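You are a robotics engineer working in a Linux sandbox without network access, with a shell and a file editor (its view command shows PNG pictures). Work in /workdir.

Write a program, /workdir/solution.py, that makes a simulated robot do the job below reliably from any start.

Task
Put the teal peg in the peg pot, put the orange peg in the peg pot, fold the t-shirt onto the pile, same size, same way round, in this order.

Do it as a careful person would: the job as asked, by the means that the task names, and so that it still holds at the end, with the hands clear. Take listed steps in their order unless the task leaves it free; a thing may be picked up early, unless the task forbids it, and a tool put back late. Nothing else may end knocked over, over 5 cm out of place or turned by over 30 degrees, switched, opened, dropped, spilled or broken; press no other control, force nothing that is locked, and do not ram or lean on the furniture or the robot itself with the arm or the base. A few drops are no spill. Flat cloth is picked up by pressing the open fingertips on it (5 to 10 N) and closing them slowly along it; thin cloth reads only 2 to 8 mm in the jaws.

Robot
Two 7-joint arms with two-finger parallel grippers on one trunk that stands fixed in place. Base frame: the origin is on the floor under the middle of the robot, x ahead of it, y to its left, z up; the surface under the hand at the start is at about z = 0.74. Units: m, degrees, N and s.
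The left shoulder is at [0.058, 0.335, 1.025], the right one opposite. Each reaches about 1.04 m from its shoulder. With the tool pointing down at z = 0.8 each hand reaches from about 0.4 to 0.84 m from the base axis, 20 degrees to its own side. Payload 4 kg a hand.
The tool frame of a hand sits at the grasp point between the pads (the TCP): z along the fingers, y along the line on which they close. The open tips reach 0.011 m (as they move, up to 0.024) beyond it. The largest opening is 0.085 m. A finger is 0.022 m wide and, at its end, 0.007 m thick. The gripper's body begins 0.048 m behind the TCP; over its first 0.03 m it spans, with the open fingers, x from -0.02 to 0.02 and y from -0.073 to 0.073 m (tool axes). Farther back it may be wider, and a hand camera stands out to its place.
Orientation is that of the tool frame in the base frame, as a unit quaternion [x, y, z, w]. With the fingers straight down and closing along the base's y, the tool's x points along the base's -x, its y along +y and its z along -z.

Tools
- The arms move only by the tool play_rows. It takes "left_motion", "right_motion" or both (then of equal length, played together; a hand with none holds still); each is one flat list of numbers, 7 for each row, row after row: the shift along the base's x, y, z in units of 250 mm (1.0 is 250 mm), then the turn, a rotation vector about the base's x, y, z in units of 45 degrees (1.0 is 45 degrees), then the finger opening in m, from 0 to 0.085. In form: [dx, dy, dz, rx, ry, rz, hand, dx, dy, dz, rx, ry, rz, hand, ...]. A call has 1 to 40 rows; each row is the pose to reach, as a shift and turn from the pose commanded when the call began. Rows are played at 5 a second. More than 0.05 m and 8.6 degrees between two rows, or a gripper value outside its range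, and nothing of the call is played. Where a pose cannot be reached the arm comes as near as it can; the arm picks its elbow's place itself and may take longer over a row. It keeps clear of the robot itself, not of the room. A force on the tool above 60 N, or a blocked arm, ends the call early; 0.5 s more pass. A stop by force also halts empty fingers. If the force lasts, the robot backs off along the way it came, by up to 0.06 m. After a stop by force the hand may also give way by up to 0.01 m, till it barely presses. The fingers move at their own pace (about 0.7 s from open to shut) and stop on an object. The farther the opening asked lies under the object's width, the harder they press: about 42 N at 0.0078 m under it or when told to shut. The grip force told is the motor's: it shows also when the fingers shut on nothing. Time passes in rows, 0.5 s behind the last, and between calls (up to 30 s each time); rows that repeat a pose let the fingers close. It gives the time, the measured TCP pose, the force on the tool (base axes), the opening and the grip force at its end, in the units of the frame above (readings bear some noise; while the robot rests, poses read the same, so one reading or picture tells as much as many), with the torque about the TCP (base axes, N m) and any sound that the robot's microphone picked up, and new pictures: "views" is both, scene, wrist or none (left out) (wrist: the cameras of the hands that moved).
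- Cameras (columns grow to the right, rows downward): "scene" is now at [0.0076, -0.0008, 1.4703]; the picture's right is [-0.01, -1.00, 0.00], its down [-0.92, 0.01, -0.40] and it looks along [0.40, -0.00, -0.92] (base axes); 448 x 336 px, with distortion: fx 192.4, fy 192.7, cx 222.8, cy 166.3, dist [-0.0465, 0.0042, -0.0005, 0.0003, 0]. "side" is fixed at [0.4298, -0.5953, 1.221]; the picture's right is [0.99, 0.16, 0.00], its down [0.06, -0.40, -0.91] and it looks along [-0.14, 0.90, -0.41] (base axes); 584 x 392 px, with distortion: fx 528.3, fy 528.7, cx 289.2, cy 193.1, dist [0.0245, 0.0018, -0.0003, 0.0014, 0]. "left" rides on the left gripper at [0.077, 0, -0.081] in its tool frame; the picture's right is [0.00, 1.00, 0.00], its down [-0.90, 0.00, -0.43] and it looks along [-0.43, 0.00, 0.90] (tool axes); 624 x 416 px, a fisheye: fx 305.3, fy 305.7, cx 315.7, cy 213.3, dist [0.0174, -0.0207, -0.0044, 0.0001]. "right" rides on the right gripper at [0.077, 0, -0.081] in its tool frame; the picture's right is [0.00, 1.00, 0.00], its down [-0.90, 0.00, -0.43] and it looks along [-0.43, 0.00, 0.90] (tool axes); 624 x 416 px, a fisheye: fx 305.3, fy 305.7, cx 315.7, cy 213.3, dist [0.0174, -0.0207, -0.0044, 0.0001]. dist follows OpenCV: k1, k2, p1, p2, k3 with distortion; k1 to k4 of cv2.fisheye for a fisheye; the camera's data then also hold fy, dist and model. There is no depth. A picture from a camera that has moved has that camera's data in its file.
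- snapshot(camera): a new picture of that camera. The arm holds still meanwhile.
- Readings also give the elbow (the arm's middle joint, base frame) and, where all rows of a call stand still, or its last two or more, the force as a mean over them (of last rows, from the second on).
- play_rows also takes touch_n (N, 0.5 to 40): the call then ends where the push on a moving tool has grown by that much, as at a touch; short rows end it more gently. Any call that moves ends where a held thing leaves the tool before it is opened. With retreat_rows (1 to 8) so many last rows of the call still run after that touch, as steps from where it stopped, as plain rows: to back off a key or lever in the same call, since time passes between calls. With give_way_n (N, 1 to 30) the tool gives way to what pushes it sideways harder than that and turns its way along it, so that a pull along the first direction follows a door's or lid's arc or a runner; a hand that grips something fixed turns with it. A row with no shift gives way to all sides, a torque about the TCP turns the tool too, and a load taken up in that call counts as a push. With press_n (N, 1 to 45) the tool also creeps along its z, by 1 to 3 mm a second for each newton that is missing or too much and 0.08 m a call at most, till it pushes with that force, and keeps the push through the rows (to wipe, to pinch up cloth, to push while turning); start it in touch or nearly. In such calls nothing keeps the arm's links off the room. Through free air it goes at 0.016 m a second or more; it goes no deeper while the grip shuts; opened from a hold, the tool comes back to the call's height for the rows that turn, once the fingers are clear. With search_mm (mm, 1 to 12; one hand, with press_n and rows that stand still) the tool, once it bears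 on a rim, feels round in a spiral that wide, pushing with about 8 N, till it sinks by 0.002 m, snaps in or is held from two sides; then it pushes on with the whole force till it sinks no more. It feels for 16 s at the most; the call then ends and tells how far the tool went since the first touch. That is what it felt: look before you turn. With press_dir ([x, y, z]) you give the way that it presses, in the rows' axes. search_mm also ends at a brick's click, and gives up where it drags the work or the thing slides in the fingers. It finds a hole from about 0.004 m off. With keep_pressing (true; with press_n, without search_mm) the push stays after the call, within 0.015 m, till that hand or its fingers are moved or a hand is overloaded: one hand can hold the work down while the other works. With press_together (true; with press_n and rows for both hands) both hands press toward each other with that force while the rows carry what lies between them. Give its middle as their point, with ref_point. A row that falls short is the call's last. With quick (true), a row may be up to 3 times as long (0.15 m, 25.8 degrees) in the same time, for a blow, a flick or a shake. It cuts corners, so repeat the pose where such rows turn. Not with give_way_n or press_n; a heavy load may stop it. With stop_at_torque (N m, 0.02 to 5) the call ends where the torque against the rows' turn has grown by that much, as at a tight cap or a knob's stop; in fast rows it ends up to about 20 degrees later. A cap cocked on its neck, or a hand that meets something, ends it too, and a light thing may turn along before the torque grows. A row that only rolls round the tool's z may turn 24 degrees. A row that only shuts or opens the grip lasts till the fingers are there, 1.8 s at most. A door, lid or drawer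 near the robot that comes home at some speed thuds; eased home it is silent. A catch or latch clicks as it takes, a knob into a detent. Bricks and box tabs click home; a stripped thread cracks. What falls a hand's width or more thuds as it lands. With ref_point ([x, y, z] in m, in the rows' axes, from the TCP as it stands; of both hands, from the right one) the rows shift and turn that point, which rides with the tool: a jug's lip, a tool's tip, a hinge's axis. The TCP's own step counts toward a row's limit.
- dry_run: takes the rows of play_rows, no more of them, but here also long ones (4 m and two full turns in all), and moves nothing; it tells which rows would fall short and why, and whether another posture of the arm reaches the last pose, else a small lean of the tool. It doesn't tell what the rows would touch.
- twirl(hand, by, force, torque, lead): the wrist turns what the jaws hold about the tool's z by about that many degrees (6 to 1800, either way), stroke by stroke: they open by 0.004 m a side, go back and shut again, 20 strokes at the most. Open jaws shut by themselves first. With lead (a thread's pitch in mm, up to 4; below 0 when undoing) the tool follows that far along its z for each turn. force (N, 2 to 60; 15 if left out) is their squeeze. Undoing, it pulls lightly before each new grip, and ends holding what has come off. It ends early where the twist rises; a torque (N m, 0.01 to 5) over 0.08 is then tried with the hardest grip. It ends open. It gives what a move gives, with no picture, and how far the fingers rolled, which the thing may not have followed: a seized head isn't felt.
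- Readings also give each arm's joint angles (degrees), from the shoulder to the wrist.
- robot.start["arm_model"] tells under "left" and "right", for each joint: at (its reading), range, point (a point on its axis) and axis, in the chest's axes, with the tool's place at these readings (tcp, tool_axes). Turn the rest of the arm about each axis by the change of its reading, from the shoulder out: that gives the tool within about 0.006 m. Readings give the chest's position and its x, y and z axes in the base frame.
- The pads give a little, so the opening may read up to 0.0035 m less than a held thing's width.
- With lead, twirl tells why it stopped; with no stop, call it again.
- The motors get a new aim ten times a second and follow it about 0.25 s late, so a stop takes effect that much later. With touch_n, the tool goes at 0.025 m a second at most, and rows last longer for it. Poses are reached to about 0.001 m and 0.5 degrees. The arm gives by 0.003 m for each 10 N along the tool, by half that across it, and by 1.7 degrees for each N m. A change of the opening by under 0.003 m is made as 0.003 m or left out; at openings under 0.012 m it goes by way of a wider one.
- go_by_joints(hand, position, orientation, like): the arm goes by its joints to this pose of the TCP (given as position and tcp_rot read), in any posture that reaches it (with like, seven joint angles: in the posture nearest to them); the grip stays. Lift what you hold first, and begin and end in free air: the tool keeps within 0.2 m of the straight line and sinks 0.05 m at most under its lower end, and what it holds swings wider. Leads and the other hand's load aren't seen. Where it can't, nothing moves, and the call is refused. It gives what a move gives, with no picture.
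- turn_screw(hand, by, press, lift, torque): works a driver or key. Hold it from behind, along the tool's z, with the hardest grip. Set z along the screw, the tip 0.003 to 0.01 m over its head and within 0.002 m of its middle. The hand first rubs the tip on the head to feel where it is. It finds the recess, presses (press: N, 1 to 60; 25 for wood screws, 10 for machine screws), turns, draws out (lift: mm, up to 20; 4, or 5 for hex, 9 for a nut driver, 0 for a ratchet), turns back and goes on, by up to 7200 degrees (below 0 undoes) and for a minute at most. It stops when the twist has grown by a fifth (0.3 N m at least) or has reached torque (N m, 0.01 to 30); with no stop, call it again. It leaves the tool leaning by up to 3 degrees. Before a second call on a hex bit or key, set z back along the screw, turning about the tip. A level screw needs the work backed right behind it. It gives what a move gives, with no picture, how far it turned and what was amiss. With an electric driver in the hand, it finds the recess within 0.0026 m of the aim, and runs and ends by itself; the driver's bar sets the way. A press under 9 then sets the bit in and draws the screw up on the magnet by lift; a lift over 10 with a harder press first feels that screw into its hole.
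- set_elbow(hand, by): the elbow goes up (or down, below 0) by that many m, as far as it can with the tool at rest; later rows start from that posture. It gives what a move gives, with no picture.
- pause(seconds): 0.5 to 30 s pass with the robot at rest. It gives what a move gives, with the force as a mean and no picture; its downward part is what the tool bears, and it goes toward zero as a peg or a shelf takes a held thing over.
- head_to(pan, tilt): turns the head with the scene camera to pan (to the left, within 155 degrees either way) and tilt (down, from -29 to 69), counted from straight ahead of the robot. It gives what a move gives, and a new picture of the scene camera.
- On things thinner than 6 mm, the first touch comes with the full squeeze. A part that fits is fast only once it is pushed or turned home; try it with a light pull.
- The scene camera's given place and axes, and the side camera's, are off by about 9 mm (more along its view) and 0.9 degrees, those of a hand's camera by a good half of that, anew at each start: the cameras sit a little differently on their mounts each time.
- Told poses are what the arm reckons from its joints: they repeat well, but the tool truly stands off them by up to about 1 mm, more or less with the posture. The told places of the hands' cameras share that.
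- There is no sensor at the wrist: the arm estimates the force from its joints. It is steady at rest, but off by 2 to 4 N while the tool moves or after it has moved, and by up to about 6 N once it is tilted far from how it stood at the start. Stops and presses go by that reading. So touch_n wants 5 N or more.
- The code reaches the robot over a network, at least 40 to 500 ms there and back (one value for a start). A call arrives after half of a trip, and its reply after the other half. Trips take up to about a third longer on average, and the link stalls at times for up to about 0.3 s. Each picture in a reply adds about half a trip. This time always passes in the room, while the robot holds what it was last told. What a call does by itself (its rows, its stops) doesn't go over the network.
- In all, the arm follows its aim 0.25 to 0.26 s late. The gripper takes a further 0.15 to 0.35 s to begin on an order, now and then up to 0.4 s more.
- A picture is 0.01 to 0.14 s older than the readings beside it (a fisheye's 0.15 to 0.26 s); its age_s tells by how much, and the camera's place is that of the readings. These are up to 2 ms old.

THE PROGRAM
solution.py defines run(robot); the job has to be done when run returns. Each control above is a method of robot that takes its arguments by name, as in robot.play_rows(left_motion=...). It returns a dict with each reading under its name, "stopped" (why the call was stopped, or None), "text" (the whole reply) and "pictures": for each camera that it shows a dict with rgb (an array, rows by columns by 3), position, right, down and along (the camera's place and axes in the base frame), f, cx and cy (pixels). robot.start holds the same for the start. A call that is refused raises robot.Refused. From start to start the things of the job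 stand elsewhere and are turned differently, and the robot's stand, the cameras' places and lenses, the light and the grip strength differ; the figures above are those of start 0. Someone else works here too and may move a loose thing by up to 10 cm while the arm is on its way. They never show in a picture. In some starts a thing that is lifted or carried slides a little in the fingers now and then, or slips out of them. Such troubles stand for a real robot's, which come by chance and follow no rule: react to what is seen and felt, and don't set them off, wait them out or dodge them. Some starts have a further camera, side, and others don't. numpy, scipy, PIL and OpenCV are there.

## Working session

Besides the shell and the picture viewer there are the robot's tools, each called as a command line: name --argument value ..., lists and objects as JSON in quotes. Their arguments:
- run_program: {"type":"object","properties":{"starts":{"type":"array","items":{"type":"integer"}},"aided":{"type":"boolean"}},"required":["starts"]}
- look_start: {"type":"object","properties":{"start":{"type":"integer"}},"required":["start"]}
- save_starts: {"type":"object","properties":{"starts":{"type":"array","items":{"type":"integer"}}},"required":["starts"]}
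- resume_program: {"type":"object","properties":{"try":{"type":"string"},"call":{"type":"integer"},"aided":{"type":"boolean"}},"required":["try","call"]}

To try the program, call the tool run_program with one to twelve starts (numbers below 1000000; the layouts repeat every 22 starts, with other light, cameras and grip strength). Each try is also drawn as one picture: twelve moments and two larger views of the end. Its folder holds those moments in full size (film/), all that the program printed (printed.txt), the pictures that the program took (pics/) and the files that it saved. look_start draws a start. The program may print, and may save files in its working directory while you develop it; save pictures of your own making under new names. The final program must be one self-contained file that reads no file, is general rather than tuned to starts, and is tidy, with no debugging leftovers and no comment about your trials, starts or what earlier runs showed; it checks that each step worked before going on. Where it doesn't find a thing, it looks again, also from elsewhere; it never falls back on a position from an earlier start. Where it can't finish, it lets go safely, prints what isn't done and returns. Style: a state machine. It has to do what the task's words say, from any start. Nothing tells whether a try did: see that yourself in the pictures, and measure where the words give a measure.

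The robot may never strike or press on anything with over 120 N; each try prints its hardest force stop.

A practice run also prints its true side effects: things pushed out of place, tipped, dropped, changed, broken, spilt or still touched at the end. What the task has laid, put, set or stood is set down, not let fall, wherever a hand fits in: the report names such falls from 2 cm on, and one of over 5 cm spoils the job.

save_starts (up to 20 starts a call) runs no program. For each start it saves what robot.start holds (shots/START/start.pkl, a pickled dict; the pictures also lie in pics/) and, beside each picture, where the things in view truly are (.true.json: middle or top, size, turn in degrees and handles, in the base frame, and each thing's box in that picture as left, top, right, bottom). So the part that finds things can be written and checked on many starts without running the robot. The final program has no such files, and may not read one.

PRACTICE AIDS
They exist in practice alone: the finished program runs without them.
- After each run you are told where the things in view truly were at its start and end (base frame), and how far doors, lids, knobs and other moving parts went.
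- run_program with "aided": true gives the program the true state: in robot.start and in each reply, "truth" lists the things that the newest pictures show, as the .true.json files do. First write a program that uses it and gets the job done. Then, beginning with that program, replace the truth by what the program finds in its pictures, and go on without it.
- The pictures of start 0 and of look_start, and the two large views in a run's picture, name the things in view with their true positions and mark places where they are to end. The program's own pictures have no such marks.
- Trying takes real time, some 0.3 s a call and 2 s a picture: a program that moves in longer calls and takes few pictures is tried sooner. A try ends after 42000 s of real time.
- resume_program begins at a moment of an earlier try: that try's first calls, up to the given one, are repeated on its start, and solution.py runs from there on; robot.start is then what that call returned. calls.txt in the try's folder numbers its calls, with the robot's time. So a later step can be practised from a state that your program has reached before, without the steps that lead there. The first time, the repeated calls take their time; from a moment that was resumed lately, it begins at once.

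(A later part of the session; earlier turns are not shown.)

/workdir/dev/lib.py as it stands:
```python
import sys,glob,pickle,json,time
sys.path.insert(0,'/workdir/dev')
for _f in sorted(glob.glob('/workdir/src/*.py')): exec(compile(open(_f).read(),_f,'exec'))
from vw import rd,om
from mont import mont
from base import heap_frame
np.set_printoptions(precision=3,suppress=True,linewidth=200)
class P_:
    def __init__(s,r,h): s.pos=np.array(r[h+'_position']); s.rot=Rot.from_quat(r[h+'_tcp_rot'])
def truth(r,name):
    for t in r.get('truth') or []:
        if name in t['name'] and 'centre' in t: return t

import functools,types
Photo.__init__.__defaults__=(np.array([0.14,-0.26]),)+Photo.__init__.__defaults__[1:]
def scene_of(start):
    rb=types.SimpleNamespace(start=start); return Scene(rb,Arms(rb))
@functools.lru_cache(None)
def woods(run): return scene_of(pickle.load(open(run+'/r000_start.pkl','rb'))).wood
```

```bash
cd /workdir && cat src/50_handling.py src/30_things.py
```

```text
# ---------------------------------------------------------------- handling

PEG_OPENING, PEG_TIPS = 0.036, TABLE + 0.008
PINCH_OPENING, PINCH_FORCE = 0.03, 8.0
SCOOP_OPENING, SCOOP_BITE, SCOOP_LEAN = 0.05, 0.04, 10
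ANY_CLOTH, TWO_LAYERS, FOUR_LAYERS, ALL_LAYERS = 0.0003, 0.0012, 0.0028, 0.005
HANDS_APART = 0.13


@dataclass(frozen=True, eq=False)
class Grip:
    """An open pose on cloth, and the way from there into the cloth.

    A scooping hand goes that way while it shuts, so that its inner finger stays in place.
    """
    pose: Pose
    inward: np.ndarray
    scoops: bool = False

    @property
    def taken(self):
        """The point of the cloth that will hang from the shut jaws."""
        return self.pose.tips[:2] + self.inward * self.pose.grip / 2

    def shut(self, pose):
        """Where the hand ends that begins to shut at this pose."""
        if not self.scoops:
            return pose.but(grip=0.0)
        sink = abs(pose.rot.apply([0, pose.grip / 2, 0])[2]) - 0.001
        point = pose.tips + at(self.inward * pose.grip / 2, -sink)
        return Pose.bringing(TIPS, point, pose.yaw, pose.lean + self.inward * 12, 0.0)

    def deeper(self):
        return replace(self, pose=self.pose.but(grip=self.pose.grip + 0.005).moved(at(self.inward * 0.005, 0)))


class Handling:
    """What the hands do to pegs and cloth."""

    def __init__(self, arms, scene):
        self.arms, self.scene = arms, scene

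    def holds_peg(self, hand):
        return self.arms.is_shut(hand) and 0.008 < self.arms.width(hand) < 0.028

    def take_peg(self, hand, peg):
        """Grips a peg across, where the fingers have most room beside the pot, and lifts it.

        Gives the peg's middle in the tool frame, or None if the hand is empty.
        """
        arms = self.arms
        finger = PEG_OPENING / 2 + 2 * FINGER_THICKNESS
        ahead, left = np.meshgrid([-FINGER_WIDTH / 2, 0, FINGER_WIDTH / 2], [-finger, finger])

        def merit(shift):
            return min(self.scene.pot.distance(peg.frame.point(ahead + shift, left)).min(), 0.008) - 0.1 * abs(shift)

        point = at(peg.frame.point(max(np.linspace(-0.02, 0.02, 21), key=merit), 0), PEG_TIPS)
        outward = arms.easy_yaw(hand, point) + 25 * SIDE[hand]
        grip = arms.standing(hand, point, arms.yaw_closing(hand, point, peg.frame.angle + 90, outward), PEG_OPENING)
        if arms.move(arms.raised(0.1, {hand: grip}), arms.raised(0.03, {hand: grip})):
            if arms.move({hand: grip}, step=0.01, touch_n=12) or arms.pose[hand].pos[2] < grip.pos[2] + 0.003:
                arms.move({hand: grip.but(grip=0.0)})
        if not self.holds_peg(hand):
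            self.let_go({hand: PEG_OPENING})
            return None
        middle = grip.rot.inv().apply(at(peg.centre, PEG_MIDDLE) - grip.pos)
        arms.move(arms.raised(0.1, {hand: arms.pose[hand]}))
        return middle if self.holds_peg(hand) else None

    def set_peg(self, hand, middle, taken):
        """Sets the held peg, whose middle is given in the tool frame, down in the freer half of the pot."""
        arms, pot = self.arms, self.scene.pot
        place = max((pot.frame.point(ahead, 0) for ahead in (0.02, -0.02)),
                    key=lambda place: min([np.linalg.norm(place - other) for other in taken], default=0))
        yaw = arms.yaw_closing(hand, place, pot.frame.angle, arms.easy_yaw(hand, place))
        floor = arms.reaching(hand, at(place, POT_FLOOR + 0.008), yaw, 0.0, arms.pose[hand].lean, middle)
        if not (arms.move(arms.raised(0.09, {hand: floor}), arms.raised(0.05, {hand: floor})) and self.holds_peg(hand)):
            return False
        arms.move({hand: floor.moved(UP * -0.008)}, step=0.01, touch_n=8)
        if arms.pose[hand].pos[2] > floor.pos[2] + 0.016:
            arms.move(arms.raised(0.09, {hand: floor}))
            return False
        self.let_go({hand: arms.width(hand) + 0.009})
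        return True

    def let_go(self, openings):
        opened = {hand: self.arms.pose[hand].but(grip=opening) for hand, opening in openings.items()}
        self.arms.move(opened)
        self.arms.move(self.arms.raised(0.1, opened))

    def put_down(self):
        """Lowers whatever the hands still hold till it lies, and lets go of it."""
        arms = self.arms
        shut = {hand: pose for hand, pose in arms.pose.items() if arms.is_shut(hand)}
        if shut:
            arms.move({hand: pose.moved(UP * min(self.scene.level(pose.tips[:2]) + 0.01 - pose.tips[2], 0))
                       for hand, pose in shut.items()}, touch_n=10)
            self.let_go({hand: PEG_OPENING for hand in shut})

    def holds_cloth(self, hand, least=ANY_CLOTH):
        return self.arms.is_shut(hand) and self.arms.width(hand) > least

    def at_edge(self, hand, edge, bite, like=None, lean=UPRIGHT, opening=PINCH_OPENING):
        """The grip that closes across an edge; `edge` is a frame on it that looks into the cloth."""
        point = edge.point(bite - opening / 2, 0)
        yaw = self.arms.yaw_closing(hand, point, edge.angle, like)
        pose = self.arms.standing(hand, at(point, self.scene.level(edge.origin) - 0.001), yaw, opening, lean)
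        return Grip(pose, edge.ahead)

    def around_edge(self, hand, edge, level):
        """The grip that takes all layers of a thick edge; it leans so that its outer finger is the lower."""
        point = edge.point(SCOOP_BITE - SCOOP_OPENING / 2, 0)
        yaw = self.arms.yaw_closing(hand, point, edge.angle)
        corners = [[x * FINGER_WIDTH / 2, y * (SCOOP_OPENING / 2 + FINGER_THICKNESS), tip_reach(SCOOP_OPENING)]
                   for x in (-1, 1) for y in (-1, 1)]
        for sideways in sorted(range(-50, 51, 2), key=abs):
            pose = Pose(at(point, level), yaw, edge.ahead * SCOOP_LEAN + edge.left * sideways, SCOOP_OPENING)
            tips = pose.rot.apply(corners)
            grip = Grip(pose.moved(at(-tips.mean(axis=0), -tips[:, 2].min() - 0.001)), edge.ahead, scoops=True)
            if self.arms.reaches(hand, grip.pose) and self.arms.reaches(hand, grip.shut(grip.pose)):
                return grip
        raise Stuck(f"the {hand} hand can't reach {np.round(point, 2)}")

    def has_room(self, grips):
        """Whether the hands stay clear of each other, and their fingers of the pot."""
        poses = [grip.pose for grip in grips.values()]
        bodies = [pose.tips - np.outer([0.08, 0.2, 0.33], pose.fingers) for pose in poses]
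        if len(bodies) > 1 and np.linalg.norm(bodies[0][:, None] - bodies[1], axis=-1).min() < HANDS_APART:
            return False
        fingers = [pose.tips + pose.rot.apply([x * FINGER_WIDTH / 2, y * (pose.grip / 2 + 0.02), -z * 0.045])
                   for pose in poses for x in (-1, 1) for y in (-1, 0, 1) for z in (0, 1)]
        return self.scene.pot.distance(np.array(fingers)[:, :2]).min() > 0.002

    def pinch(self, grips, approach=0.11, wanted=TWO_LAYERS):
        """Presses the open fingertips on the cloth and shuts them, and gives the grips as they were made.

        A hand that gets too little tries farther in, and is then content with less.
        """
        arms, grips = self.arms, dict(grips)
        poses = {hand: grip.pose for hand, grip in grips.items()}
        if not (self.has_room(grips) and arms.move(arms.raised(approach, poses), arms.raised(0.03, poses))):
            raise Slipped
        idle = {hand: arms.push(hand) for hand in poses}
        for least in (wanted, 0.8 * wanted, 0.6 * wanted):
            arms.move(arms.raised(0.006, poses), poses)
            pressing = {hand: pose.moved(UP * 0.0003 * max(arms.push(hand) - idle[hand] - PINCH_FORCE, -6))
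                        for hand, pose in poses.items()}
            shut = {hand: grips[hand].shut(pose) for hand, pose in pressing.items()}
            settling = [shut, shut] if any(grip.scoops for grip in grips.values()) else []
            arms.move(pressing, shut, *settling, step=0.005)
            empty = [hand for hand in poses if not self.holds_cloth(hand, least)]
            if not empty:
                return grips
            grips.update({hand: grips[hand].deeper() for hand in empty})
            poses = {hand: grips[hand].pose for hand in empty}
            arms.move({hand: arms.pose[hand].moved(UP * 0.008) for hand in empty}, arms.raised(0.015, poses))
        self.let_go({hand: PINCH_OPENING for hand in grips})
        raise Slipped

    def carry(self, *stations, step=0.045):
        """Takes pinched cloth through stations, and checks that it is still held at the last."""
        if not (self.arms.move(*stations, step=step) and all(self.holds_cloth(hand) for hand in stations[-1])):
            raise Slipped

    def swing(self, ends, height):
        """Folds: takes pinched edges over in flat arcs, which leave the cloth slack, to these poses."""
        def on_arc(hand, phase):
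            start, end = self.arms.pose[hand], ends[hand]
            pose = start.toward(end, (1 - math.cos(phase)) / 2)
            rise = height * np.linalg.norm(end.tips - start.tips) / 2 * math.sin(phase)
            return self.arms.reaching(hand, pose.tips + UP * rise, pose.yaw, 0.0, pose.lean)

        phases = np.linspace(0, math.pi, 7)[1:-1]
        self.carry(*[{hand: on_arc(hand, phase) for hand in ends} for phase in phases], ends, step=0.04)

    def release(self, sweeps):
        """Opens, and sweeps the edges that stood up in the jaws flat by these level shifts."""
        lifted, opened, swept = {}, {}, {}
        for hand, sweep in sweeps.items():
            pose = self.arms.pose[hand]
            lifted[hand] = pose = pose.moved(UP * abs(pose.rot.apply([0, PINCH_OPENING / 2, 0])[2]))
            opened[hand] = pose.but(grip=PINCH_OPENING)
            swept[hand] = self.arms.reaching(hand, pose.tips + sweep, pose.yaw, PINCH_OPENING, pose.lean)
        self.arms.move(lifted, opened, swept, self.arms.raised(0.05, swept))


# ---------------------------------------------------------------- the things on the table

PEGS = ("teal", "orange")
CLOTH = TABLE + 0.004
NEAREST_WORK = 0.31
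PEG_LENGTH, PEG_WIDTH, PEG_MIDDLE = 0.076, 0.022, TABLE + 0.013
POT_FLOOR, POT_RIM = TABLE + 0.010, TABLE + 0.046
MAT_TOP = TABLE + 0.006
PILE_SIDE, PILE_TOP = TABLE + 0.042, TABLE + 0.051
PILE_BOARD = 0.02


def find_table(photo):
    """The table's top; its frame looks from the front edge to the back."""
    patches = photo.outlines("wood", TABLE, join=3, trim=7)
    if not patches or patches[0].area < 0.25:
        return None
    hull = cv2.convexHull(patches[0].polygon)[:, 0].astype(float)
    ring = cv2.approxPolyDP(hull.astype(np.float32), 0.012, True)[:, 0].astype(float)
    sides = [(a, b) for a, b in zip(ring, np.roll(ring, -1, axis=0))
             if unit(heading(b - a) + 90) @ a > 0]
    if not sides:
        return None
    a, b = max(sides, key=lambda side: np.linalg.norm(side[1] - side[0]))
    return patches[0].box(heading(b - a) + 90)


def patches_in(photo, colour, height, region, but=None, **shaping):
    """The patches of a colour whose middles lie in one box and well clear of another."""
    return [outline for outline in photo.outlines(colour, height, **shaping)
            if region.distance(outline.centre) < 0 and (but is None or but.distance(outline.centre) > 0.03)]


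def spot(photo, colour, height, region, least_area, but=None):
    patches = patches_in(photo, colour, height, region, but)
    return patches[0] if patches and patches[0].area > least_area else None


def find_peg(photo, colour, table):
    for outline in patches_in(photo, colour, PEG_MIDDLE, table, join=7, trim=2):
        box = outline.box(outline.long_axis())
        if not outline.hidden.any() and abs(box.length - PEG_LENGTH) < 0.016 and 0.012 < box.width < 0.04:
            return box
    return None


def find_pot(photo, table, pile):
    outline = spot(photo, "red", POT_RIM, table, 0.006, pile)
    return outline.tightest_box() if outline and not outline.hidden.any() else None


def find_mat(photo, table):
    patches = patches_in(photo, "slate", MAT_TOP, table, join=3, trim=5)
    return patches[0].tightest_box() if patches and patches[0].area > 0.004 else None


def find_pile(photo, table):
    """The pile's top shirt; its frame looks toward the collar, which lies away from the print."""
    outline = spot(photo, "blue", PILE_SIDE, table, 0.02)
    if outline is None or outline.hidden.any():
        return None
    box = outline.tightest_box()
    prints = [patch for patch in photo.outlines("red", PILE_TOP) if box.distance(patch.centre) < -0.02]
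    if not prints:
        return None
    turn = 180 if box.frame.local(prints[0].centre)[0] > 0 else 0
    return Box(Frame(box.centre, wrap(box.frame.angle + turn)), box.length, box.width)


def find_shirt(photos, centre, height):
    """The outline of the yellow cloth about centre, from pictures that may each show a part of it."""
    cell, half = 0.0015, 260
    points = level_grid(centre, half * cell, 2 * half + 1, height)
    clear = np.array([photo.shows(photo.clear, points) for photo in photos])
    yellow = np.array([photo.shows(photo.mask("yellow"), points) for photo in photos]) & clear
    mask = (yellow.any(axis=0) & (yellow | ~clear).all(axis=0)).astype(np.uint8)
    mask = cv2.morphologyEx(cv2.morphologyEx(mask, cv2.MORPH_CLOSE, disc(5)), cv2.MORPH_OPEN, disc(3))
    found = trace(mask, clear.any(axis=0), lambda cells: centre + (cells - half) * cell)
    return found[0] if found and found[0].area > 0.01 else None


def farthest_corners(outline, across):
    """Where to grip the two corners that lie farthest apart, best along `across`."""
    hull = cv2.convexHull(outline.polygon, returnPoints=False)[:, 0]
    points = outline.points[hull]
    inward = ndimage.uniform_filter1d(outline.points, 81, axis=0, mode="wrap")[hull] - points
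    sharpness = np.linalg.norm(inward, axis=1)
    spans = points[:, None] - points
    score = np.linalg.norm(spans, axis=-1) + 0.15 * spans @ across + 0.7 * (sharpness[:, None] + sharpness)
    pair = np.unravel_index(score.argmax(), score.shape)
    return {hand: beside_corner(outline, hull[index], inward[index]) for hand, index in zip(HANDS, pair)}


def beside_corner(outline, index, inward):
    """A frame on the straighter edge of a corner of the cloth, a little way from it, that looks into the cloth."""
    corner = outline.points[index]
    edges = [outline.points.take(index + way * np.arange(8, 80), axis=0, mode="wrap") for way in (1, -1)]
    edge = min(edges, key=lambda edge: np.linalg.svd(edge - edge.mean(axis=0), compute_uv=False)[1])[:50]
    line = Frame(edge.mean(axis=0), heading(edge[25:].mean(axis=0) - edge[:25].mean(axis=0)))
    return Frame(line.point(line.local(corner)[0] + 0.023, 0), line.angle + 90 * np.sign(line.left @ inward))


class Spread:
    """Cloth that lies spread out, measured in a frame that looks along it from its near end."""

    def __init__(self, outline, frame):
        self.outline = outline
        self.frame = Frame(frame.point(frame.local(outline.points)[:, 0].min(), 0), frame.angle)
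        self.local = self.frame.local(outline.points)
        self.length, self.span = np.ptp(self.local, axis=0)

    def extreme(self, way, ahead=(-1, 1), left=(-1, 1)):
        """The point (ahead, left) that lies farthest along `way` within those bounds."""
        inside = ((self.local >= [ahead[0], left[0]]) & (self.local <= [ahead[1], left[1]])).all(axis=1)
        return self.local[np.where(inside, self.local @ way, self.local @ way - 10).argmax()]

    def side(self, sign, ahead):
        """How far out the left (+1) or right (-1) edge lies at that distance from the near end."""
        return sign * self.extreme([0, sign], ahead=(ahead - 0.003, ahead + 0.003))[1]

    def end(self, sign, left):
        """Where the far (+1) or near (-1) end lies at that distance from the middle line."""
        return self.extreme([sign, 0], left=(left - 0.003, left + 0.003))[0]

    def beyond(self, ahead):
        """The part of it that lies farther than that from the near end."""
        kept = self.local[:, 0] > ahead
        return Spread(Outline(self.outline.points[kept], self.outline.hidden[kept]), self.frame)

    def centred(self, first, last):
        """Measured anew from the line midway between its sides, taken over that share of its length."""
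        spread = self
        for _ in range(2):
            ahead = np.linspace(first, last, 15) * spread.length
            middle = [(spread.side(1, a) - spread.side(-1, a)) / 2 for a in ahead]
            slope = np.clip(stats.siegelslopes(middle, ahead)[0], -0.15, 0.15)
            offset = np.median(middle - slope * ahead)
            frame = Frame(spread.frame.point(0, offset), spread.frame.angle + math.degrees(math.atan(slope)))
            spread = Spread(self.outline, frame)
        return spread

    @cached_property
    def collar(self):
        """How far to the left the collar lies, or None if its two corners don't stand out from the near end."""
        lefts = np.arange(-0.13, 0.13, 0.002)
        ends = [self.end(-1, left) for left in lefts]
        probes = np.array([-0.023, -0.004, 0, 0.004, 0.021])

        def standing_out(middle, half):
            corners = []
            for sign in (1, -1):
                inside, *corner, outside = np.interp(middle + sign * (half + probes), lefts, ends)
                corners.append((inside + outside) / 2 - min(corner))
            return (min(corners) + np.mean(corners)) / 2

        score, middle = max((standing_out(middle, half), middle)
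                            for middle in np.arange(-0.04, 0.04, 0.001) for half in (0.045, 0.051, 0.057, 0.063))
        return middle if score > 0.0063 else None

    @property
    def neck(self):
        return self.collar or 0.0

    def shoulders_out(self):
        """Whether both shoulders slope away from the neck no more than they are cut to."""
        return all(self.end(-1, self.neck + left) < 0.08 for left in (0.115, -0.115))

    def shoulder(self, sign, distance):
        """The frame that looks into the cloth from the left (+1) or right (-1) shoulder, that far from the neck."""
        neck = np.array([self.end(-1, self.neck), self.neck])
        spokes = self.local - neck
        spoke = spokes[(abs(np.linalg.norm(spokes, axis=1) - distance) + (sign * spokes[:, 1] < 0)).argmin()]
        return Frame(self.frame.point(*neck + spoke), self.frame.angle + heading(spoke) - sign * 83)

    def through_neck(self):
        """Measured anew from the line that runs from the collar through the middle of the body."""
        neck, belly = self.frame.point(0, self.neck), self.frame.point(0.8 * self.length, 0)
        return Spread(self.outline, Frame(neck, self.frame.angle + wrap(heading(belly - neck) - self.frame.angle)))

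    def flank(self, sign, ahead, turn):
        """The frame on the left (+1) or right (-1) edge, that far from the near end and turned that far inward."""
        return Frame(self.frame.point(ahead, sign * self.side(sign, ahead)), self.frame.angle - sign * turn)

    def edge(self, sign, through, skew=0):
        """The frame that looks in from the left (+1) or right (-1) edge, along a line through a point."""
        turned = Spread(self.outline, Frame(through, self.frame.angle + skew))
        ahead = turned.frame.local(through)[0]
        return Frame(turned.frame.point(ahead, sign * turned.side(sign, ahead)), turned.frame.angle - 90 * sign)

    def width(self, first, last):
        ahead = np.linspace(first, last, 15) * self.length
        return np.median([self.side(1, a) + self.side(-1, a) for a in ahead])
```

```bash
cd /workdir && python dev/ev.py 028 "[383,405,384,406,386,408,389,411,391,413,395,417]" 4
```

```text
383 looks 7 pile [217, 179] size [220, 185] overhang back/collar [-7, 10] right/left [-2, 7] fill 0.85
405 looks 7 pile [217, 178] size [229, 177] overhang back/collar [7, 5] right/left [5, -6] fill 0.84
384 looks 6 pile [217, 180] size [222, 190] overhang back/collar [11, -5] right/left [1, 9] fill 0.85
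406 looks 12 pile [217, 181] size [237, 178] overhang back/collar [6, 14] right/left [-2, 0] fill 0.84
386 looks 6 pile [218, 179] size [234, 195] overhang back/collar [5, 11] right/left [24, -8] fill 0.84
386 looks 6 pile [218, 179] size [231, 206] overhang back/collar [6, 8] right/left [21, 5] fill 0.85
408 looks 6 pile [218, 179] size [221, 177] overhang back/collar [6, -3] right/left [-11, 9] fill 0.88
389 looks 9 pile [216, 180] size [227, 190] overhang back/collar [7, 4] right/left [-2, 12] fill 0.84
411 looks 6 pile [218, 181] size [227, 181] overhang back/collar [9, 0] right/left [-3, 3] fill 0.85
391 looks 6 pile [217, 179] size [215, 189] overhang back/collar [4, -6] right/left [-1, 11] fill 0.86
413 looks 6 pile [218, 179] size [234, 174] overhang back/collar [6, 10] right/left [-16, 11] fill 0.86
395 looks 6 pile [218, 179] size [182, 172] overhang back/collar [-11, -25] right/left [-14, 7] fill 0.83
417 looks 8 pile [217, 179] size [211, 179] overhang back/collar [-3, -3] right/left [-4, 5] fill 0.83
```

View /workdir/tmp/a.png

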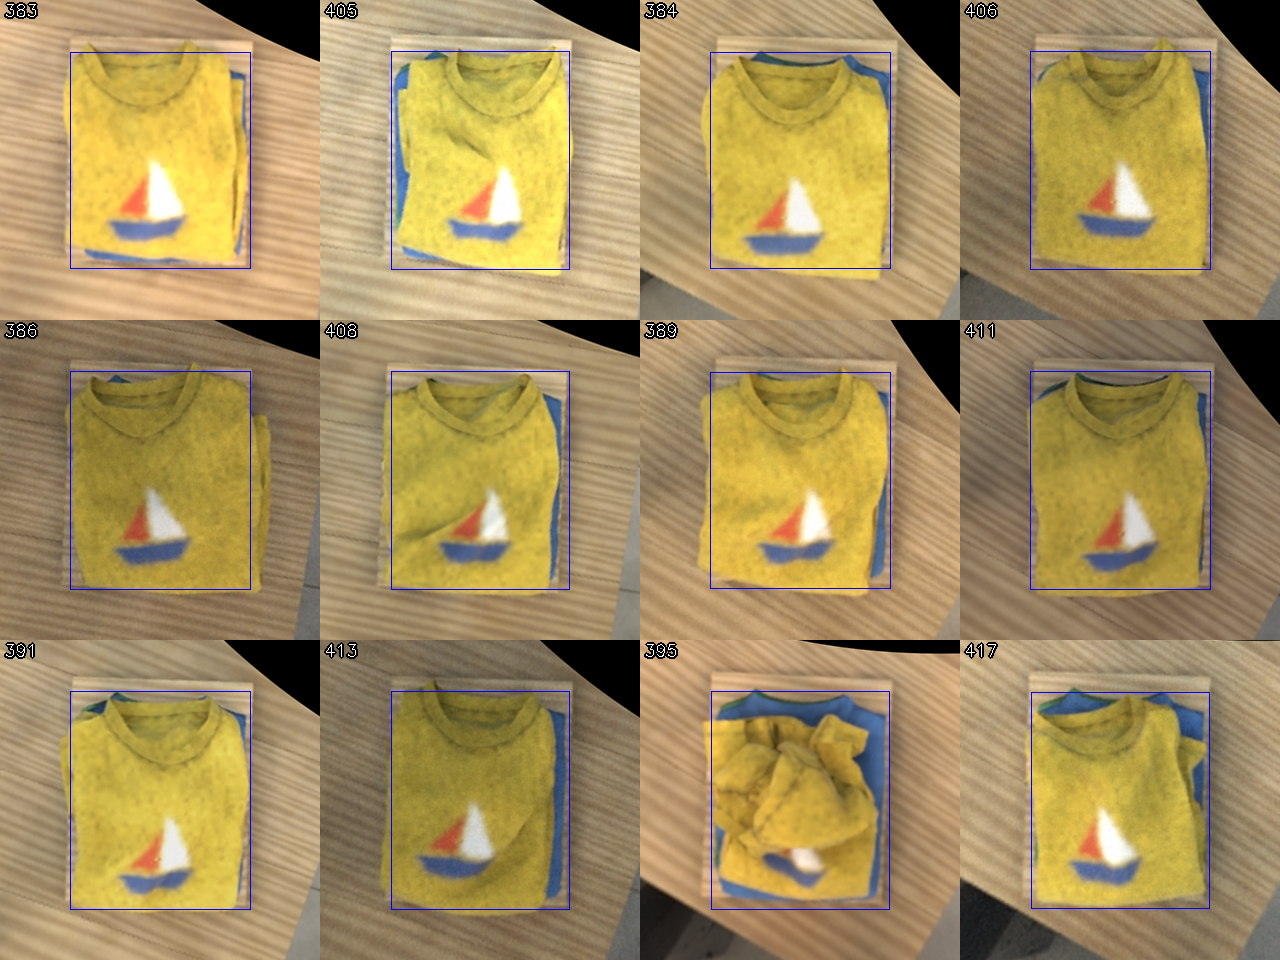

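```bash
cd /workdir && for n in 383 405 384 406 386 408 389 411 391 413 395 417; do echo "== $n"; grep -E "^(CAL|CREEP|SHORT|SHIFT|STACKED)" runs/028_start$n/log.txt | cut -c1-220; done; python dev/tops0.py 028; cat dev/tops0.py; cat dev/prepost.py
```

```text
== 383
== 405
== 384
== 406
== 386
== 408
== 389
== 411
== 391
== 413
== 395
== 417
# the packet on the table, from the left and right camera, contrast raised
import sys; sys.path.insert(0,'/workdir/dev')
from ev import *
from multiprocessing import Pool
def enh(im):
    g=cv2.cvtColor(im,cv2.COLOR_BGR2LAB).astype(np.float32); L=g[...,0]; L[:]=np.clip(165+(L-cv2.GaussianBlur(L,(0,0),20))*2,0,255); return cv2.cvtColor(g.astype(np.uint8),cv2.COLOR_LAB2BGR)
def one(key):
    R=Run(*key); two=[k for k in R.looks if k and len(R.looks[k])==2]
    if not two: return None
    phs=R.photos(two[-1])
    g=[p.ground([p.project(pose_of(p.data).pos+pose_of(p.data).rot.apply(CAMERA+.36*CLEAR_SIGHT))],CLOTH)[0] for p in phs]
    s=Spread(find_shirt(phs,np.mean(g,0),CLOTH),Frame(np.mean(g,0),heading(g[0]-g[1])-90)).centred(.15,.8); fr=Frame(s.frame.point(.11,0),s.frame.angle)
    return enh(view(phs,fr,.76,.135,.001)[0])
if __name__=='__main__':
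    keys=[(b,int(d.split('start')[-1])) for b in sys.argv[1].split(',') for d in sorted(glob.glob(f'/workdir/runs/{b}_start*'))]
    with Pool(2) as p: out=[(im,f'{k[1]} L{k[1]%22}') for k,im in zip(keys,p.map(one,keys)) if im is not None]
    cv2.imwrite('/workdir/tmp/a.png',mont([o[0] for o in out],6,[o[1] for o in out]))
import sys; sys.path.insert(0,'/workdir/dev')
from ev import *
top=[];bot=[];lab=[]
for b,n in eval(sys.argv[1]):
    R=Run(b,n); two=[k for k in R.looks if k and len(R.looks[k])==2]; phs=R.photos(two[-1])
    g=[p.ground([p.project(pose_of(p.data).pos+pose_of(p.data).rot.apply(CAMERA+.36*CLEAR_SIGHT))],CLOTH)[0] for p in phs]
    s=Spread(find_shirt(phs,np.mean(g,0),CLOTH),Frame(np.mean(g,0),heading(g[0]-g[1])-90)).centred(.15,.8); fr=Frame(s.frame.point(.11,0),s.frame.angle)
    row=[view([p],fr,.765,.16,.001)[0] for p in phs]; pile=None
    for k in [k for k in R.looks if k>two[-1] and 'right' in R.looks[k]]:
        phs=R.photos(k); o=pile and find_shirt(phs,pile.centre,PILE_TOP+.012)
        if o and pile.distance(o.centre)<0: row.append(view(phs,pile.frame,.803,.16,.001)[0]); break
        pile=find_pile(phs[0],ANY) or pile
    top+=row; lab+=[f'{n} L',f'{n} R',f'{n} pile']
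cv2.imwrite('/workdir/tmp/a.png',mont(top,6,lab))multiprocessing.pool.RemoteTraceback: 
"""
Traceback (most recent call last):
  File "/workdir/dev/tops0.py", line 12, in one
    s=Spread(find_shirt(phs,np.mean(g,0),CLOTH),Frame(np.mean(g,0),heading(g[0]-g[1])-90)).centred(.15,.8); fr=Frame(s.frame.point(.11,0),s.frame.angle)
      ~~~~~~^^^^^^^^^^^^^^^^^^^^^^^^^^^^^^^^^^^^^^^^^^^^^^^^^^^^^^^^^^^^^^^^^^^^^^^^^^^^^^
  File "/workdir/src/30_things.py", line 110, in __init__
    self.frame = Frame(frame.point(frame.local(outline.points)[:, 0].min(), 0), frame.angle)
                                               ^^^^^^^^^^^^^^
AttributeError: 'NoneType' object has no attribute 'points'
"""

The above exception was the direct cause of the following exception:

Traceback (most recent call last):
  File "/workdir/dev/tops0.py", line 16, in <module>
    with Pool(2) as p: out=[(im,f'{k[1]} L{k[1]%22}') for k,im in zip(keys,p.map(one,keys)) if im is not None]
                                                                           ~~~~~^^^^^^^^^^
AttributeError: 'NoneType' object has no attribute 'points'
```

View /workdir/tmp/a.png

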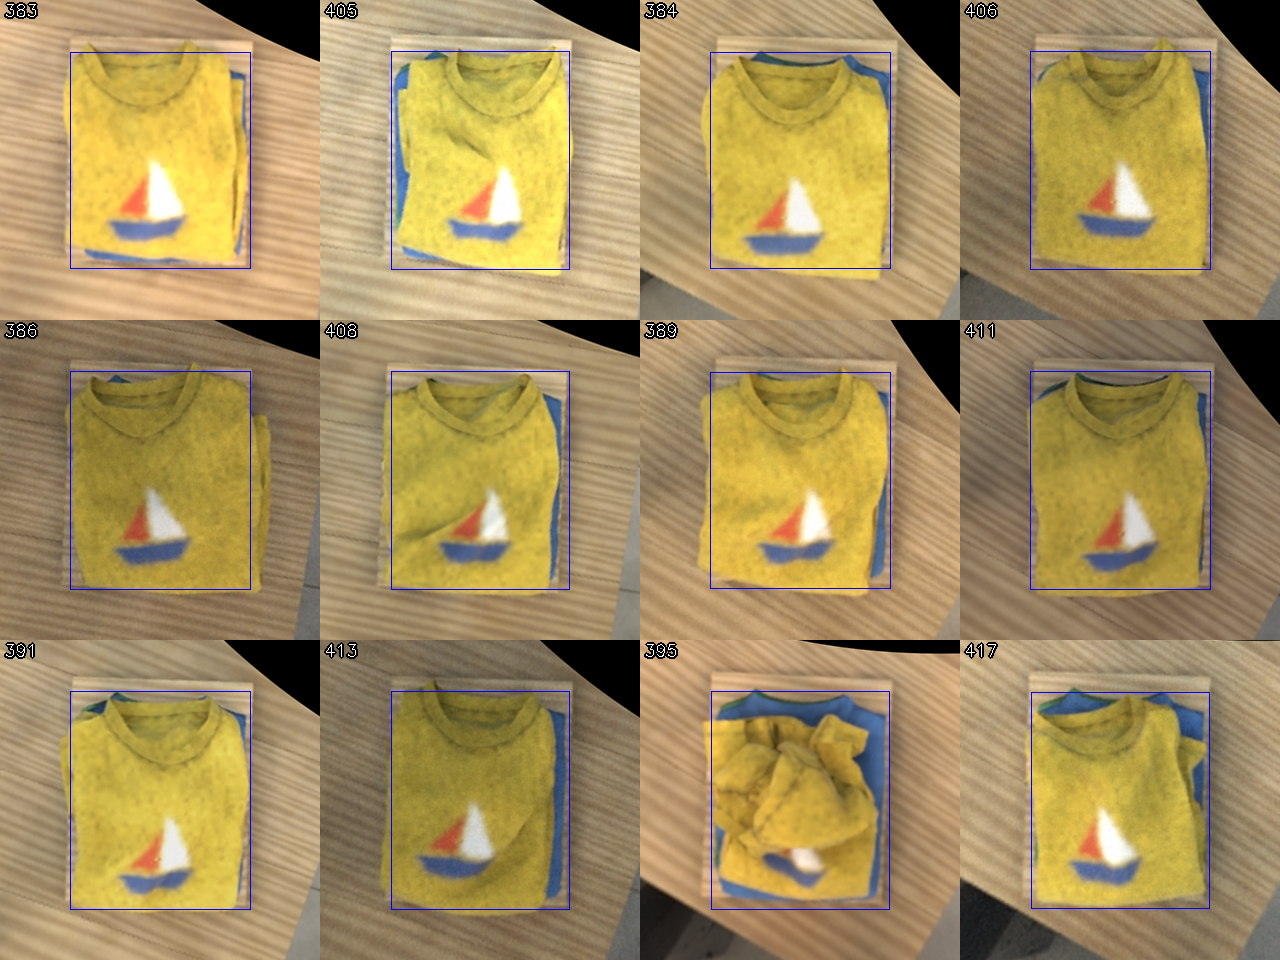

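```bash
cd /workdir && ls runs/028_start383 | head -30; cut -c1-200 runs/028_start383/log.txt | head -80; ls runs/028_start383/pics | tr '\n' ' '
```

```text
calls.txt
film
film.png
log.txt
offsets.pkl
pics
printed.txt
r000_start.pkl
r004_survey.pkl
r005_survey.pkl
r006_survey.pkl
r007_survey.pkl
r008_survey.pkl
r010_survey.pkl
r011_survey.pkl
r012_put_teal_peg.pkl
r021_put_teal_peg.pkl
r022_put_orange_peg.pkl
r031_put_orange_peg.pkl
r032_put_orange_peg.pkl
r034_spread_by_cuffs.pkl
r042_spread_by_cuffs.pkl
r049_turn_over.pkl
r054_free_shoulders.pkl
r056_free_shoulders.pkl
r058_free_shoulders.pkl
r065_smooth_out.pkl
r078_fold_left_side.pkl
r090_fold_right_side.pkl
r096_fold_across.pkl
{}
== survey
1 [+22] survey unwind<rest go_by_joints n0 t8.9  | l [0.35, 0.52, 1.06] F[0.7, -1.0, 0.5] w0.0852 j[-29, 5, 6, 98, -1, 76, 2] | r [0.494, -0.227, 1.021] F[0.2, 0.6, 0.0] w0.0852 j[-23, 31, -59, 85, 27
2 [+43] survey unwind<rest go_by_joints n0 t16.7  | l [0.35, 0.52, 1.06] F[0.4, -0.7, 0.4] w0.0852 j[-29, 5, 5, 98, -1, 76, 2] | r [0.35, -0.52, 1.06] F[1.4, 1.5, -0.5] w0.0852 j[-34, 6, -1, 98, 0, 76
3 [+46] survey rest<overview play_rows n2 t17.7  | l [0.35, 0.52, 1.06] F[0.4, -0.6, 0.6] w0.0852 j[-29, 5, 6, 98, -1, 76, 2] | r [0.35, -0.52, 1.06] F[1.3, 1.5, -0.5] w0.0852 j[-34, 6, -1, 98, 0, 76,
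4 [+50] survey head_photo<overview head_to n0 t18.8  | l [0.35, 0.52, 1.06] F[0.4, -0.6, 0.6] w0.0852 j[-29, 5, 6, 98, -1, 76, 2] | r [0.35, -0.52, 1.06] F[1.3, 1.5, -0.5] w0.0852 j[-34, 6, -1, 98, 0,
      TRUE own [[0.64, -0.189, 0.743], [0.682, -0.189, 0.741], [0.742, -0.24, 0.741], [0.648, -0.078, 0.741]] neck [0.735, -0.153, 0.746] open 0.21 top 0.858 corners [[0.604, -0.216, 0.742], [0.758, -
5 [+64] survey look<calibrate play_rows n16 t22.8  | r [0.835, -0.161, 0.921] F[0.7, 0.7, -0.2] w0.0852 j[9, 61, -12, 34, 11, 64, -3]
      TRUE own [[0.64, -0.189, 0.743], [0.682, -0.189, 0.741], [0.742, -0.24, 0.741], [0.648, -0.078, 0.741]] neck [0.735, -0.153, 0.746] open 0.21 top 0.858 corners [[0.604, -0.216, 0.742], [0.758, -
6 [+71] survey look<calibrate play_rows n5 t24.8  | r [0.898, -0.169, 0.929] F[0.6, 0.1, -0.3] w0.0852 j[8, 62, -11, 36, 12, 49, -4]
      TRUE own [[0.64, -0.189, 0.743], [0.682, -0.189, 0.741], [0.742, -0.24, 0.741], [0.648, -0.078, 0.741]] neck [0.735, -0.153, 0.746] open 0.21 top 0.858 corners [[0.604, -0.216, 0.742], [0.758, -
7 [+79] survey look<calibrate play_rows n7 t27.1  | r [0.771, -0.152, 0.906] F[1.2, 1.5, 0.9] w0.0852 j[11, 61, -11, 33, 10, 77, -3]
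      TRUE own [[0.64, -0.189, 0.743], [0.682, -0.189, 0.741], [0.742, -0.24, 0.741], [0.648, -0.078, 0.741]] neck [0.735, -0.153, 0.746] open 0.21 top 0.858 corners [[0.604, -0.216, 0.742], [0.758, -
    CAL right [-0.0024, 0.0056, 0.004] 0.23
8 [+90] survey look<close_in play_rows n13 t30.8  | r [0.63, -0.564, 1.063] F[0.3, 0.5, -0.1] w0.0852 j[-24, 44, -4, 37, 3, 96, 0]
      TRUE own [[0.64, -0.189, 0.743], [0.682, -0.189, 0.741], [0.742, -0.24, 0.741], [0.648, -0.078, 0.741]] neck [0.735, -0.153, 0.746] open 0.21 top 0.858 corners [[0.604, -0.216, 0.742], [0.758, -
    search pile {'origin': [0.655, -0.5423], 'angle': 9.2} 0.216 0.18
9 [+97] survey rest<make_way_for play_rows n8 t34.1  | r [0.351, -0.52, 1.06] F[-0.2, 0.0, -0.4] w0.0852 j[-36, 6, -3, 98, 0, 76, 1]
10 [+110] survey look<calibrate play_rows n21 t39.3  | l [0.784, -0.173, 0.928] F[0.4, -1.1, 1.6] w0.0852 j[32, 65, -14, 32, 16, 46, -6]
      TRUE own [[0.64, -0.189, 0.743], [0.682, -0.189, 0.741], [0.742, -0.24, 0.741], [0.648, -0.078, 0.741]] neck [0.735, -0.153, 0.746] open 0.21 top 0.858 corners [[0.604, -0.216, 0.742], [0.758, -
    CAL left [0.003, 0.0018, -0.0038] 0.26
11 [+118] survey look<close_in play_rows n9 t42.0  | l [0.676, 0.093, 0.961] F[0.5, -1.3, 1.4] w0.0852 j[17, 56, -15, 33, 13, 92, -4]
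      TRUE own [[0.64, -0.189, 0.743], [0.682, -0.189, 0.741], [0.742, -0.24, 0.741], [0.648, -0.078, 0.741]] neck [0.735, -0.153, 0.746] open 0.21 top 0.858 corners [[0.604, -0.216, 0.742], [0.758, -
    search pot {'origin': [0.7174, 0.1058], 'angle': 93.0} 0.119 0.1
== put_teal_peg
12 [+125] put_teal_peg look<close_in play_rows n5 t44.1  | l [0.562, 0.111, 0.908] F[-0.1, -1.3, 0.2] w0.0852 j[14, 40, -17, 76, 12, 65, -8]
      TRUE own [[0.64, -0.189, 0.743], [0.682, -0.189, 0.741], [0.742, -0.24, 0.741], [0.648, -0.078, 0.741]] neck [0.735, -0.153, 0.746] open 0.21 top 0.858 corners [[0.604, -0.216, 0.742], [0.758, -
    search teal {'origin': [0.5862, 0.1178], 'angle': -26.1} 0.077 0.023
13 [+129] put_teal_peg take_peg<put_peg play_rows n3 t45.8  | l [0.586, 0.118, 0.801] F[0.9, 0.8, 0.5] w0.0368 j[14, 50, -15, 78, 15, 54, -7]
14 [+133] put_teal_peg take_peg<put_peg play_rows n4 t47.6  | l [0.586, 0.118, 0.771] F[-0.3, 0.1, 2.4] w0.0364 j[14, 53, -14, 79, 15, 50, -7]
15 [+137] put_teal_peg take_peg<put_peg play_rows n1 t48.7  | l [0.586, 0.117, 0.771] F[-0.3, -0.1, 1.9] w0.0188 j[14, 53, -14, 79, 15, 50, -7]
16 [+140] put_teal_peg take_peg<put_peg play_rows n3 t49.9  | l [0.586, 0.118, 0.872] F[0.2, 0.3, -1.4] w0.0188 j[13, 45, -17, 74, 14, 63, -6]
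17 [+149] put_teal_peg set_peg<put_peg play_rows n5 t52.2  | l [0.717, 0.126, 0.827] F[1.2, -1.5, 0.5] w0.0188 j[15, 66, -9, 37, 8, 78, -24]
18 [+161] put_teal_peg set_peg<put_peg play_rows n6 t55.4 stopped in row 6 (left hand): the force on the tool changed by as much as was asked; the commanded pose now lies on the row's line, as far alo
     ! stopped in row 6 (left hand): the force on the tool changed by as much as was asked; the commanded pose now lies on the row's line, as far along as the tool got
19 [+166] put_teal_peg let_go<set_peg play_rows n1 t57.3  | l [0.716, 0.126, 0.774] F[1.1, -0.7, 1.3] w0.0272 j[15, 68, -8, 40, 8, 72, -24]
20 [+169] put_teal_peg let_go<set_peg play_rows n3 t58.4  | l [0.716, 0.126, 0.873] F[0.5, -1.1, -0.2] w0.0272 j[15, 64, -8, 32, 8, 85, -23]
21 [+175] put_teal_peg look<close_in play_rows n6 t60.2  | l [0.687, 0.117, 0.96] F[1.1, 0.3, 0.8] w0.0852 j[16, 56, -12, 33, 10, 91, -3]
      TRUE own [[0.64, -0.189, 0.743], [0.682, -0.189, 0.741], [0.742, -0.24, 0.741], [0.648, -0.078, 0.741]] neck [0.735, -0.153, 0.746] open 0.21 top 0.858 corners [[0.604, -0.216, 0.742], [0.758, -
    search pot {'origin': [0.7184, 0.1042], 'angle': 93.1} 0.12 0.101
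== put_orange_peg
22 [+183] put_orange_peg look<close_in play_rows n8 t62.5  | l [0.452, 0.13, 0.907] F[1.4, 1.4, 0.8] w0.0852 j[15, 27, -16, 100, 9, 54, -8]
      TRUE own [[0.64, -0.189, 0.743], [0.682, -0.189, 0.741], [0.742, -0.24, 0.741], [0.648, -0.078, 0.741]] neck [0.735, -0.153, 0.746] open 0.21 top 0.858 corners [[0.604, -0.216, 0.742], [0.758, -
    search orange {'origin': [0.4548, 0.1266], 'angle': 13.5} 0.077 0.026
23 [+190] put_orange_peg take_peg<put_peg play_rows n8 t64.7  | l [0.454, 0.127, 0.8] F[0.2, -0.9, 0.6] w0.0364 j[24, 37, -5, 106, 5, 37, -45]
24 [+195] put_orange_peg take_peg<put_peg play_rows n4 t66.5  | l [0.454, 0.127, 0.77] F[0.7, -0.2, 2.0] w0.0364 j[24, 41, -5, 107, 6, 33, -46]
25 [+198] put_orange_peg take_peg<put_peg play_rows n1 t67.8  | l [0.454, 0.127, 0.77] F[0.6, -0.2, 2.4] w0.0192 j[24, 41, -5, 107, 6, 33, -46]
26 [+204] put_orange_peg take_peg<put_peg play_rows n3 t69.3  | l [0.454, 0.128, 0.87] F[0.5, -2.4, -0.1] w0.0192 j[23, 30, -6, 102, 4, 48, -44]
27 [+211] put_orange_peg set_peg<put_peg play_rows n7 t71.4  | l [0.719, 0.085, 0.828] F[0.5, -0.2, 1.4] w0.0192 j[19, 65, -6, 36, 5, 76, -25]
28 [+221] put_orange_peg set_peg<put_peg play_rows n6 t74.3 stopped in row 6 (left hand): the force on the tool changed by as much as was asked; the commanded pose now lies on the row's line, as far a
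     ! stopped in row 6 (left hand): the force on the tool changed by as much as was asked; the commanded pose now lies on the row's line, as far along as the tool got
29 [+226] put_orange_peg let_go<set_peg play_rows n1 t75.5  | l [0.719, 0.085, 0.78] F[0.5, -0.5, 0.4] w0.0288 j[19, 70, -5, 34, 5, 75, -25]
30 [+229] put_orange_peg let_go<set_peg play_rows n3 t76.7  | l [0.718, 0.085, 0.881] F[0.2, -1.2, 1.3] w0.0288 j[19, 63, -5, 31, 5, 83, -25]
31 [+235] put_orange_peg look<close_in play_rows n6 t78.4  | l [0.689, 0.114, 0.961] F[1.8, -0.8, 1.2] w0.0848 j[17, 57, -8, 31, 7, 93, -2]
      TRUE own [[0.64, -0.189, 0.743], [0.682, -0.189, 0.741], [0.742, -0.24, 0.741], [0.648, -0.078, 0.741]] neck [0.735, -0.153, 0.746] open 0.21 top 0.858 corners [[0.604, -0.216, 0.742], [0.758, -
    search pot {'origin': [0.7182, 0.1041], 'angle': 92.6} 0.12 0.1
32 [+241] put_orange_peg look<close_in play_rows n5 t80.0  | l [0.592, 0.083, 1.019] F[-0.5, -0.6, 0.9] w0.0848 j[21, 41, -11, 52, 7, 88, -4]
      TRUE own [[0.64, -0.189, 0.743], [0.682, -0.189, 0.741], [0.742, -0.24, 0.741], [0.648, -0.078, 0.741]] neck [0.735, -0.153, 0.746] open 0.21 top 0.858 corners [[0.604, -0.216, 0.742], [0.758, -
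== spread_by_cuffs
    lane {'origin': [0.3993, -0.1725], 'angle': -2.3}
33 [+253] spread_by_cuffs rest<make_way_for play_rows n13 t84.5  | l [0.35, 0.52, 1.06] F[0.8, -0.4, 0.7] w0.0848 j[-21, 6, 14, 98, -1, 77, 2]
34 [+262] spread_by_cuffs look<close_in play_rows n13 t87.7  | r [0.676, -0.195, 1.016] F[-0.2, -0.1, 0.7] w0.0852 j[8, 50, -16, 36, 13, 95, -4]
      TRUE own [[0.64, -0.189, 0.743], [0.682, -0.189, 0.741], [0.742, -0.24, 0.741], [0.648, -0.078, 0.741]] neck [0.735, -0.153, 0.746] open 0.21 top 0.858 corners [[0.604, -0.216, 0.742], [0.758, -
35 [+283] spread_by_cuffs pinch<pinch play_rows n19 t93.1  | l [0.631, -0.085, 0.794] F[0.1, 0.2, -0.2] w0.0396 j[32, 69, -13, 36, 12, 74, 9] | r [0.761, -0.237, 0.793] F[0.0, 0.0, 0.4] w0.0396 j[4, 6
36 [+321] spread_by_cuffs pinch<pinch play_rows n2 t94.2  | l [0.632, -0.085, 0.765] F[0.2, 0.3, 3.3] w0.04 j[32, 71, -13, 37, 12, 71, 9] | r [0.763, -0.236, 0.765] F[-0.5, 1.1, 2.5] w0.04 j[5, 74, -1
37 [+585] spread_by_cuffs pinch<pinch play_rows n2 t100.0  | l [0.631, -0.087, 0.767] F[0.4, -0.7, 7.1] w0.004 j[32, 71, -13, 37, 12, 71, 9] | r [0.763, -0.237, 0.766] F[-1.6, -0.1, 5.4] w0.004 j[5, 7
    PINCH {'tag': 'spread_by_cuffs', 'call': 35, 'hands': {'left': ([0.6317, -0.0859, 0.7393], 131.2, 0.04, 0.004), 'right': ([0.761, -0.2366, 0.7389], 160.6, 0.04, 0.004)}}
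38 [+707] spread_by_cuffs carry<carry play_rows n13 t103.2  | l [0.387, 0.04, 1.11] F[1.1, -1.7, 0.3] w0.004 j[22, 19, -30, 74, 10, 89, 42] | r [0.372, -0.384, 1.11] F[1.3, 1.3, 0.2] w0.004 j[-4, 0, 7
39 [+837] spread_by_cuffs carry<carry play_rows n13 t107.1  | l [0.667, 0.009, 0.777] F[1.0, 0.2, 1.0] w0.004 j[22, 69, -20, 41, 20, 72, 56] | r [0.652, -0.374, 0.777] F[0.5, -0.5, -0.1] w0.004 j[-2, 
40 [+875] spread_by_cuffs let_go<lay_by_cuffs play_rows n1 t108.4  | l [0.667, 0.008, 0.777] F[1.1, 0.2, 1.1] w0.03 j[22, 69, -20, 41, 20, 72, 56] | r [0.652, -0.374, 0.777] F[0.5, -0.4, -0.2] w0.03 j
41 [+900] spread_by_cuffs let_go<lay_by_cuffs play_rows n3 t110.3  | l [0.667, 0.008, 0.875] F[0.5, -0.7, 0.8] w0.03 j[23, 64, -21, 33, 19, 85, 58] | r [0.652, -0.374, 0.876] F[-0.7, 0.5, 0.8] w0.03 j
42 [+915] spread_by_cuffs look<spread play_rows n25 t115.8  | l [0.539, -0.057, 1.016] F[1.0, 0.0, 0.7] w0.0836 j[42, 46, 9, 43, -6, 92, -123] | r [0.53, -0.298, 1.017] F[0.8, -0.5, -1.1] w0.0832 j[7,
      TRUE own [[0.432, -0.061, 0.742], [0.419, -0.317, 0.742], [0.652, -0.365, 0.754], [0.678, 0.0, 0.741]] neck [0.715, -0.196, 0.742] open 0.69 top 0.783 corners [[0.41, -0.324, 0.743], [0.685, -0.
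    spread {'origin': [0.4017, -0.1726], 'angle': -2.3} len 0.34 area 0.1051
== turn_over
    lane {'origin': [0.3993, -0.1725], 'angle': 0.7}
43 [+962] turn_over pinch<pinch play_rows n24 t123.7  | l [0.432, -0.055, 0.792] F[0.8, -0.3, 1.1] w0.0292 j[30, 50, -29, 86, 29, 51, 24] | r [0.424, -0.333, 0.792] F[0.1, 0.1, 1.0] w0.03 j[1, 32, 3, 
44 [+987] turn_over pinch<pinch play_rows n2 t124.7  | l [0.432, -0.056, 0.766] F[-0.4, 1.7, 7.1] w0.0296 j[30, 53, -28, 87, 30, 48, 23] | r [0.426, -0.332, 0.765] F[-1.0, -0.1, 8.8] w0.0308 j[1, 36, 
45 [+1205] turn_over pinch<pinch play_rows n2 t130.4  | l [0.434, -0.057, 0.767] F[1.5, -0.3, 8.9] w0.0044 j[31, 53, -28, 86, 30, 48, 23] | r [0.427, -0.333, 0.766] F[1.8, 0.5, 8.6] w0.004 j[1, 36, 2,
    PINCH {'tag': 'turn_over', 'call': 43, 'hands': {'left': ([0.4319, -0.0554, 0.7385], 87.5, 0.03, 0.0044), 'right': ([0.4242, -0.3325, 0.7385], 87.5, 0.03, 0.004)}}
000_left.json 000_left.png 000_right.json 000_right.png 000_scene.json 000_scene.png 000_side.json 000_side.png 006_scene.json 006_scene.png 007_right.json 007_right.png 008_right.json 008_right.png 010_right.json 010_right.png 011_right.json 011_right.png 014_left.json 014_left.png 016_left.json 016_left.png 017_left.json 017_left.png 029_left.json 029_left.png 030_left.json 030_left.png 042_left.json 042_left.png 043_left.json 043_left.png 046_right.json 046_right.png 058_left.json 058_left.png 058_right.json 058_right.png 069_left.json 069_left.png 069_right.json 069_right.png 076_side.json 076_side.png 078_side.json 078_side.png 080_left.json 080_left.png 080_right.json 080_right.png 090_left.json 090_left.png 090_right.json 090_right.png 106_left.json 106_left.png 106_right.json 106_right.png 120_left.json 120_left.png 120_right.json 120_right.png 127_left.json 127_left.png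 127_right.json 127_right.png 130_right.json 130_right.png 143_right.json 143_right.png 145_left.json 145_left.png 
```

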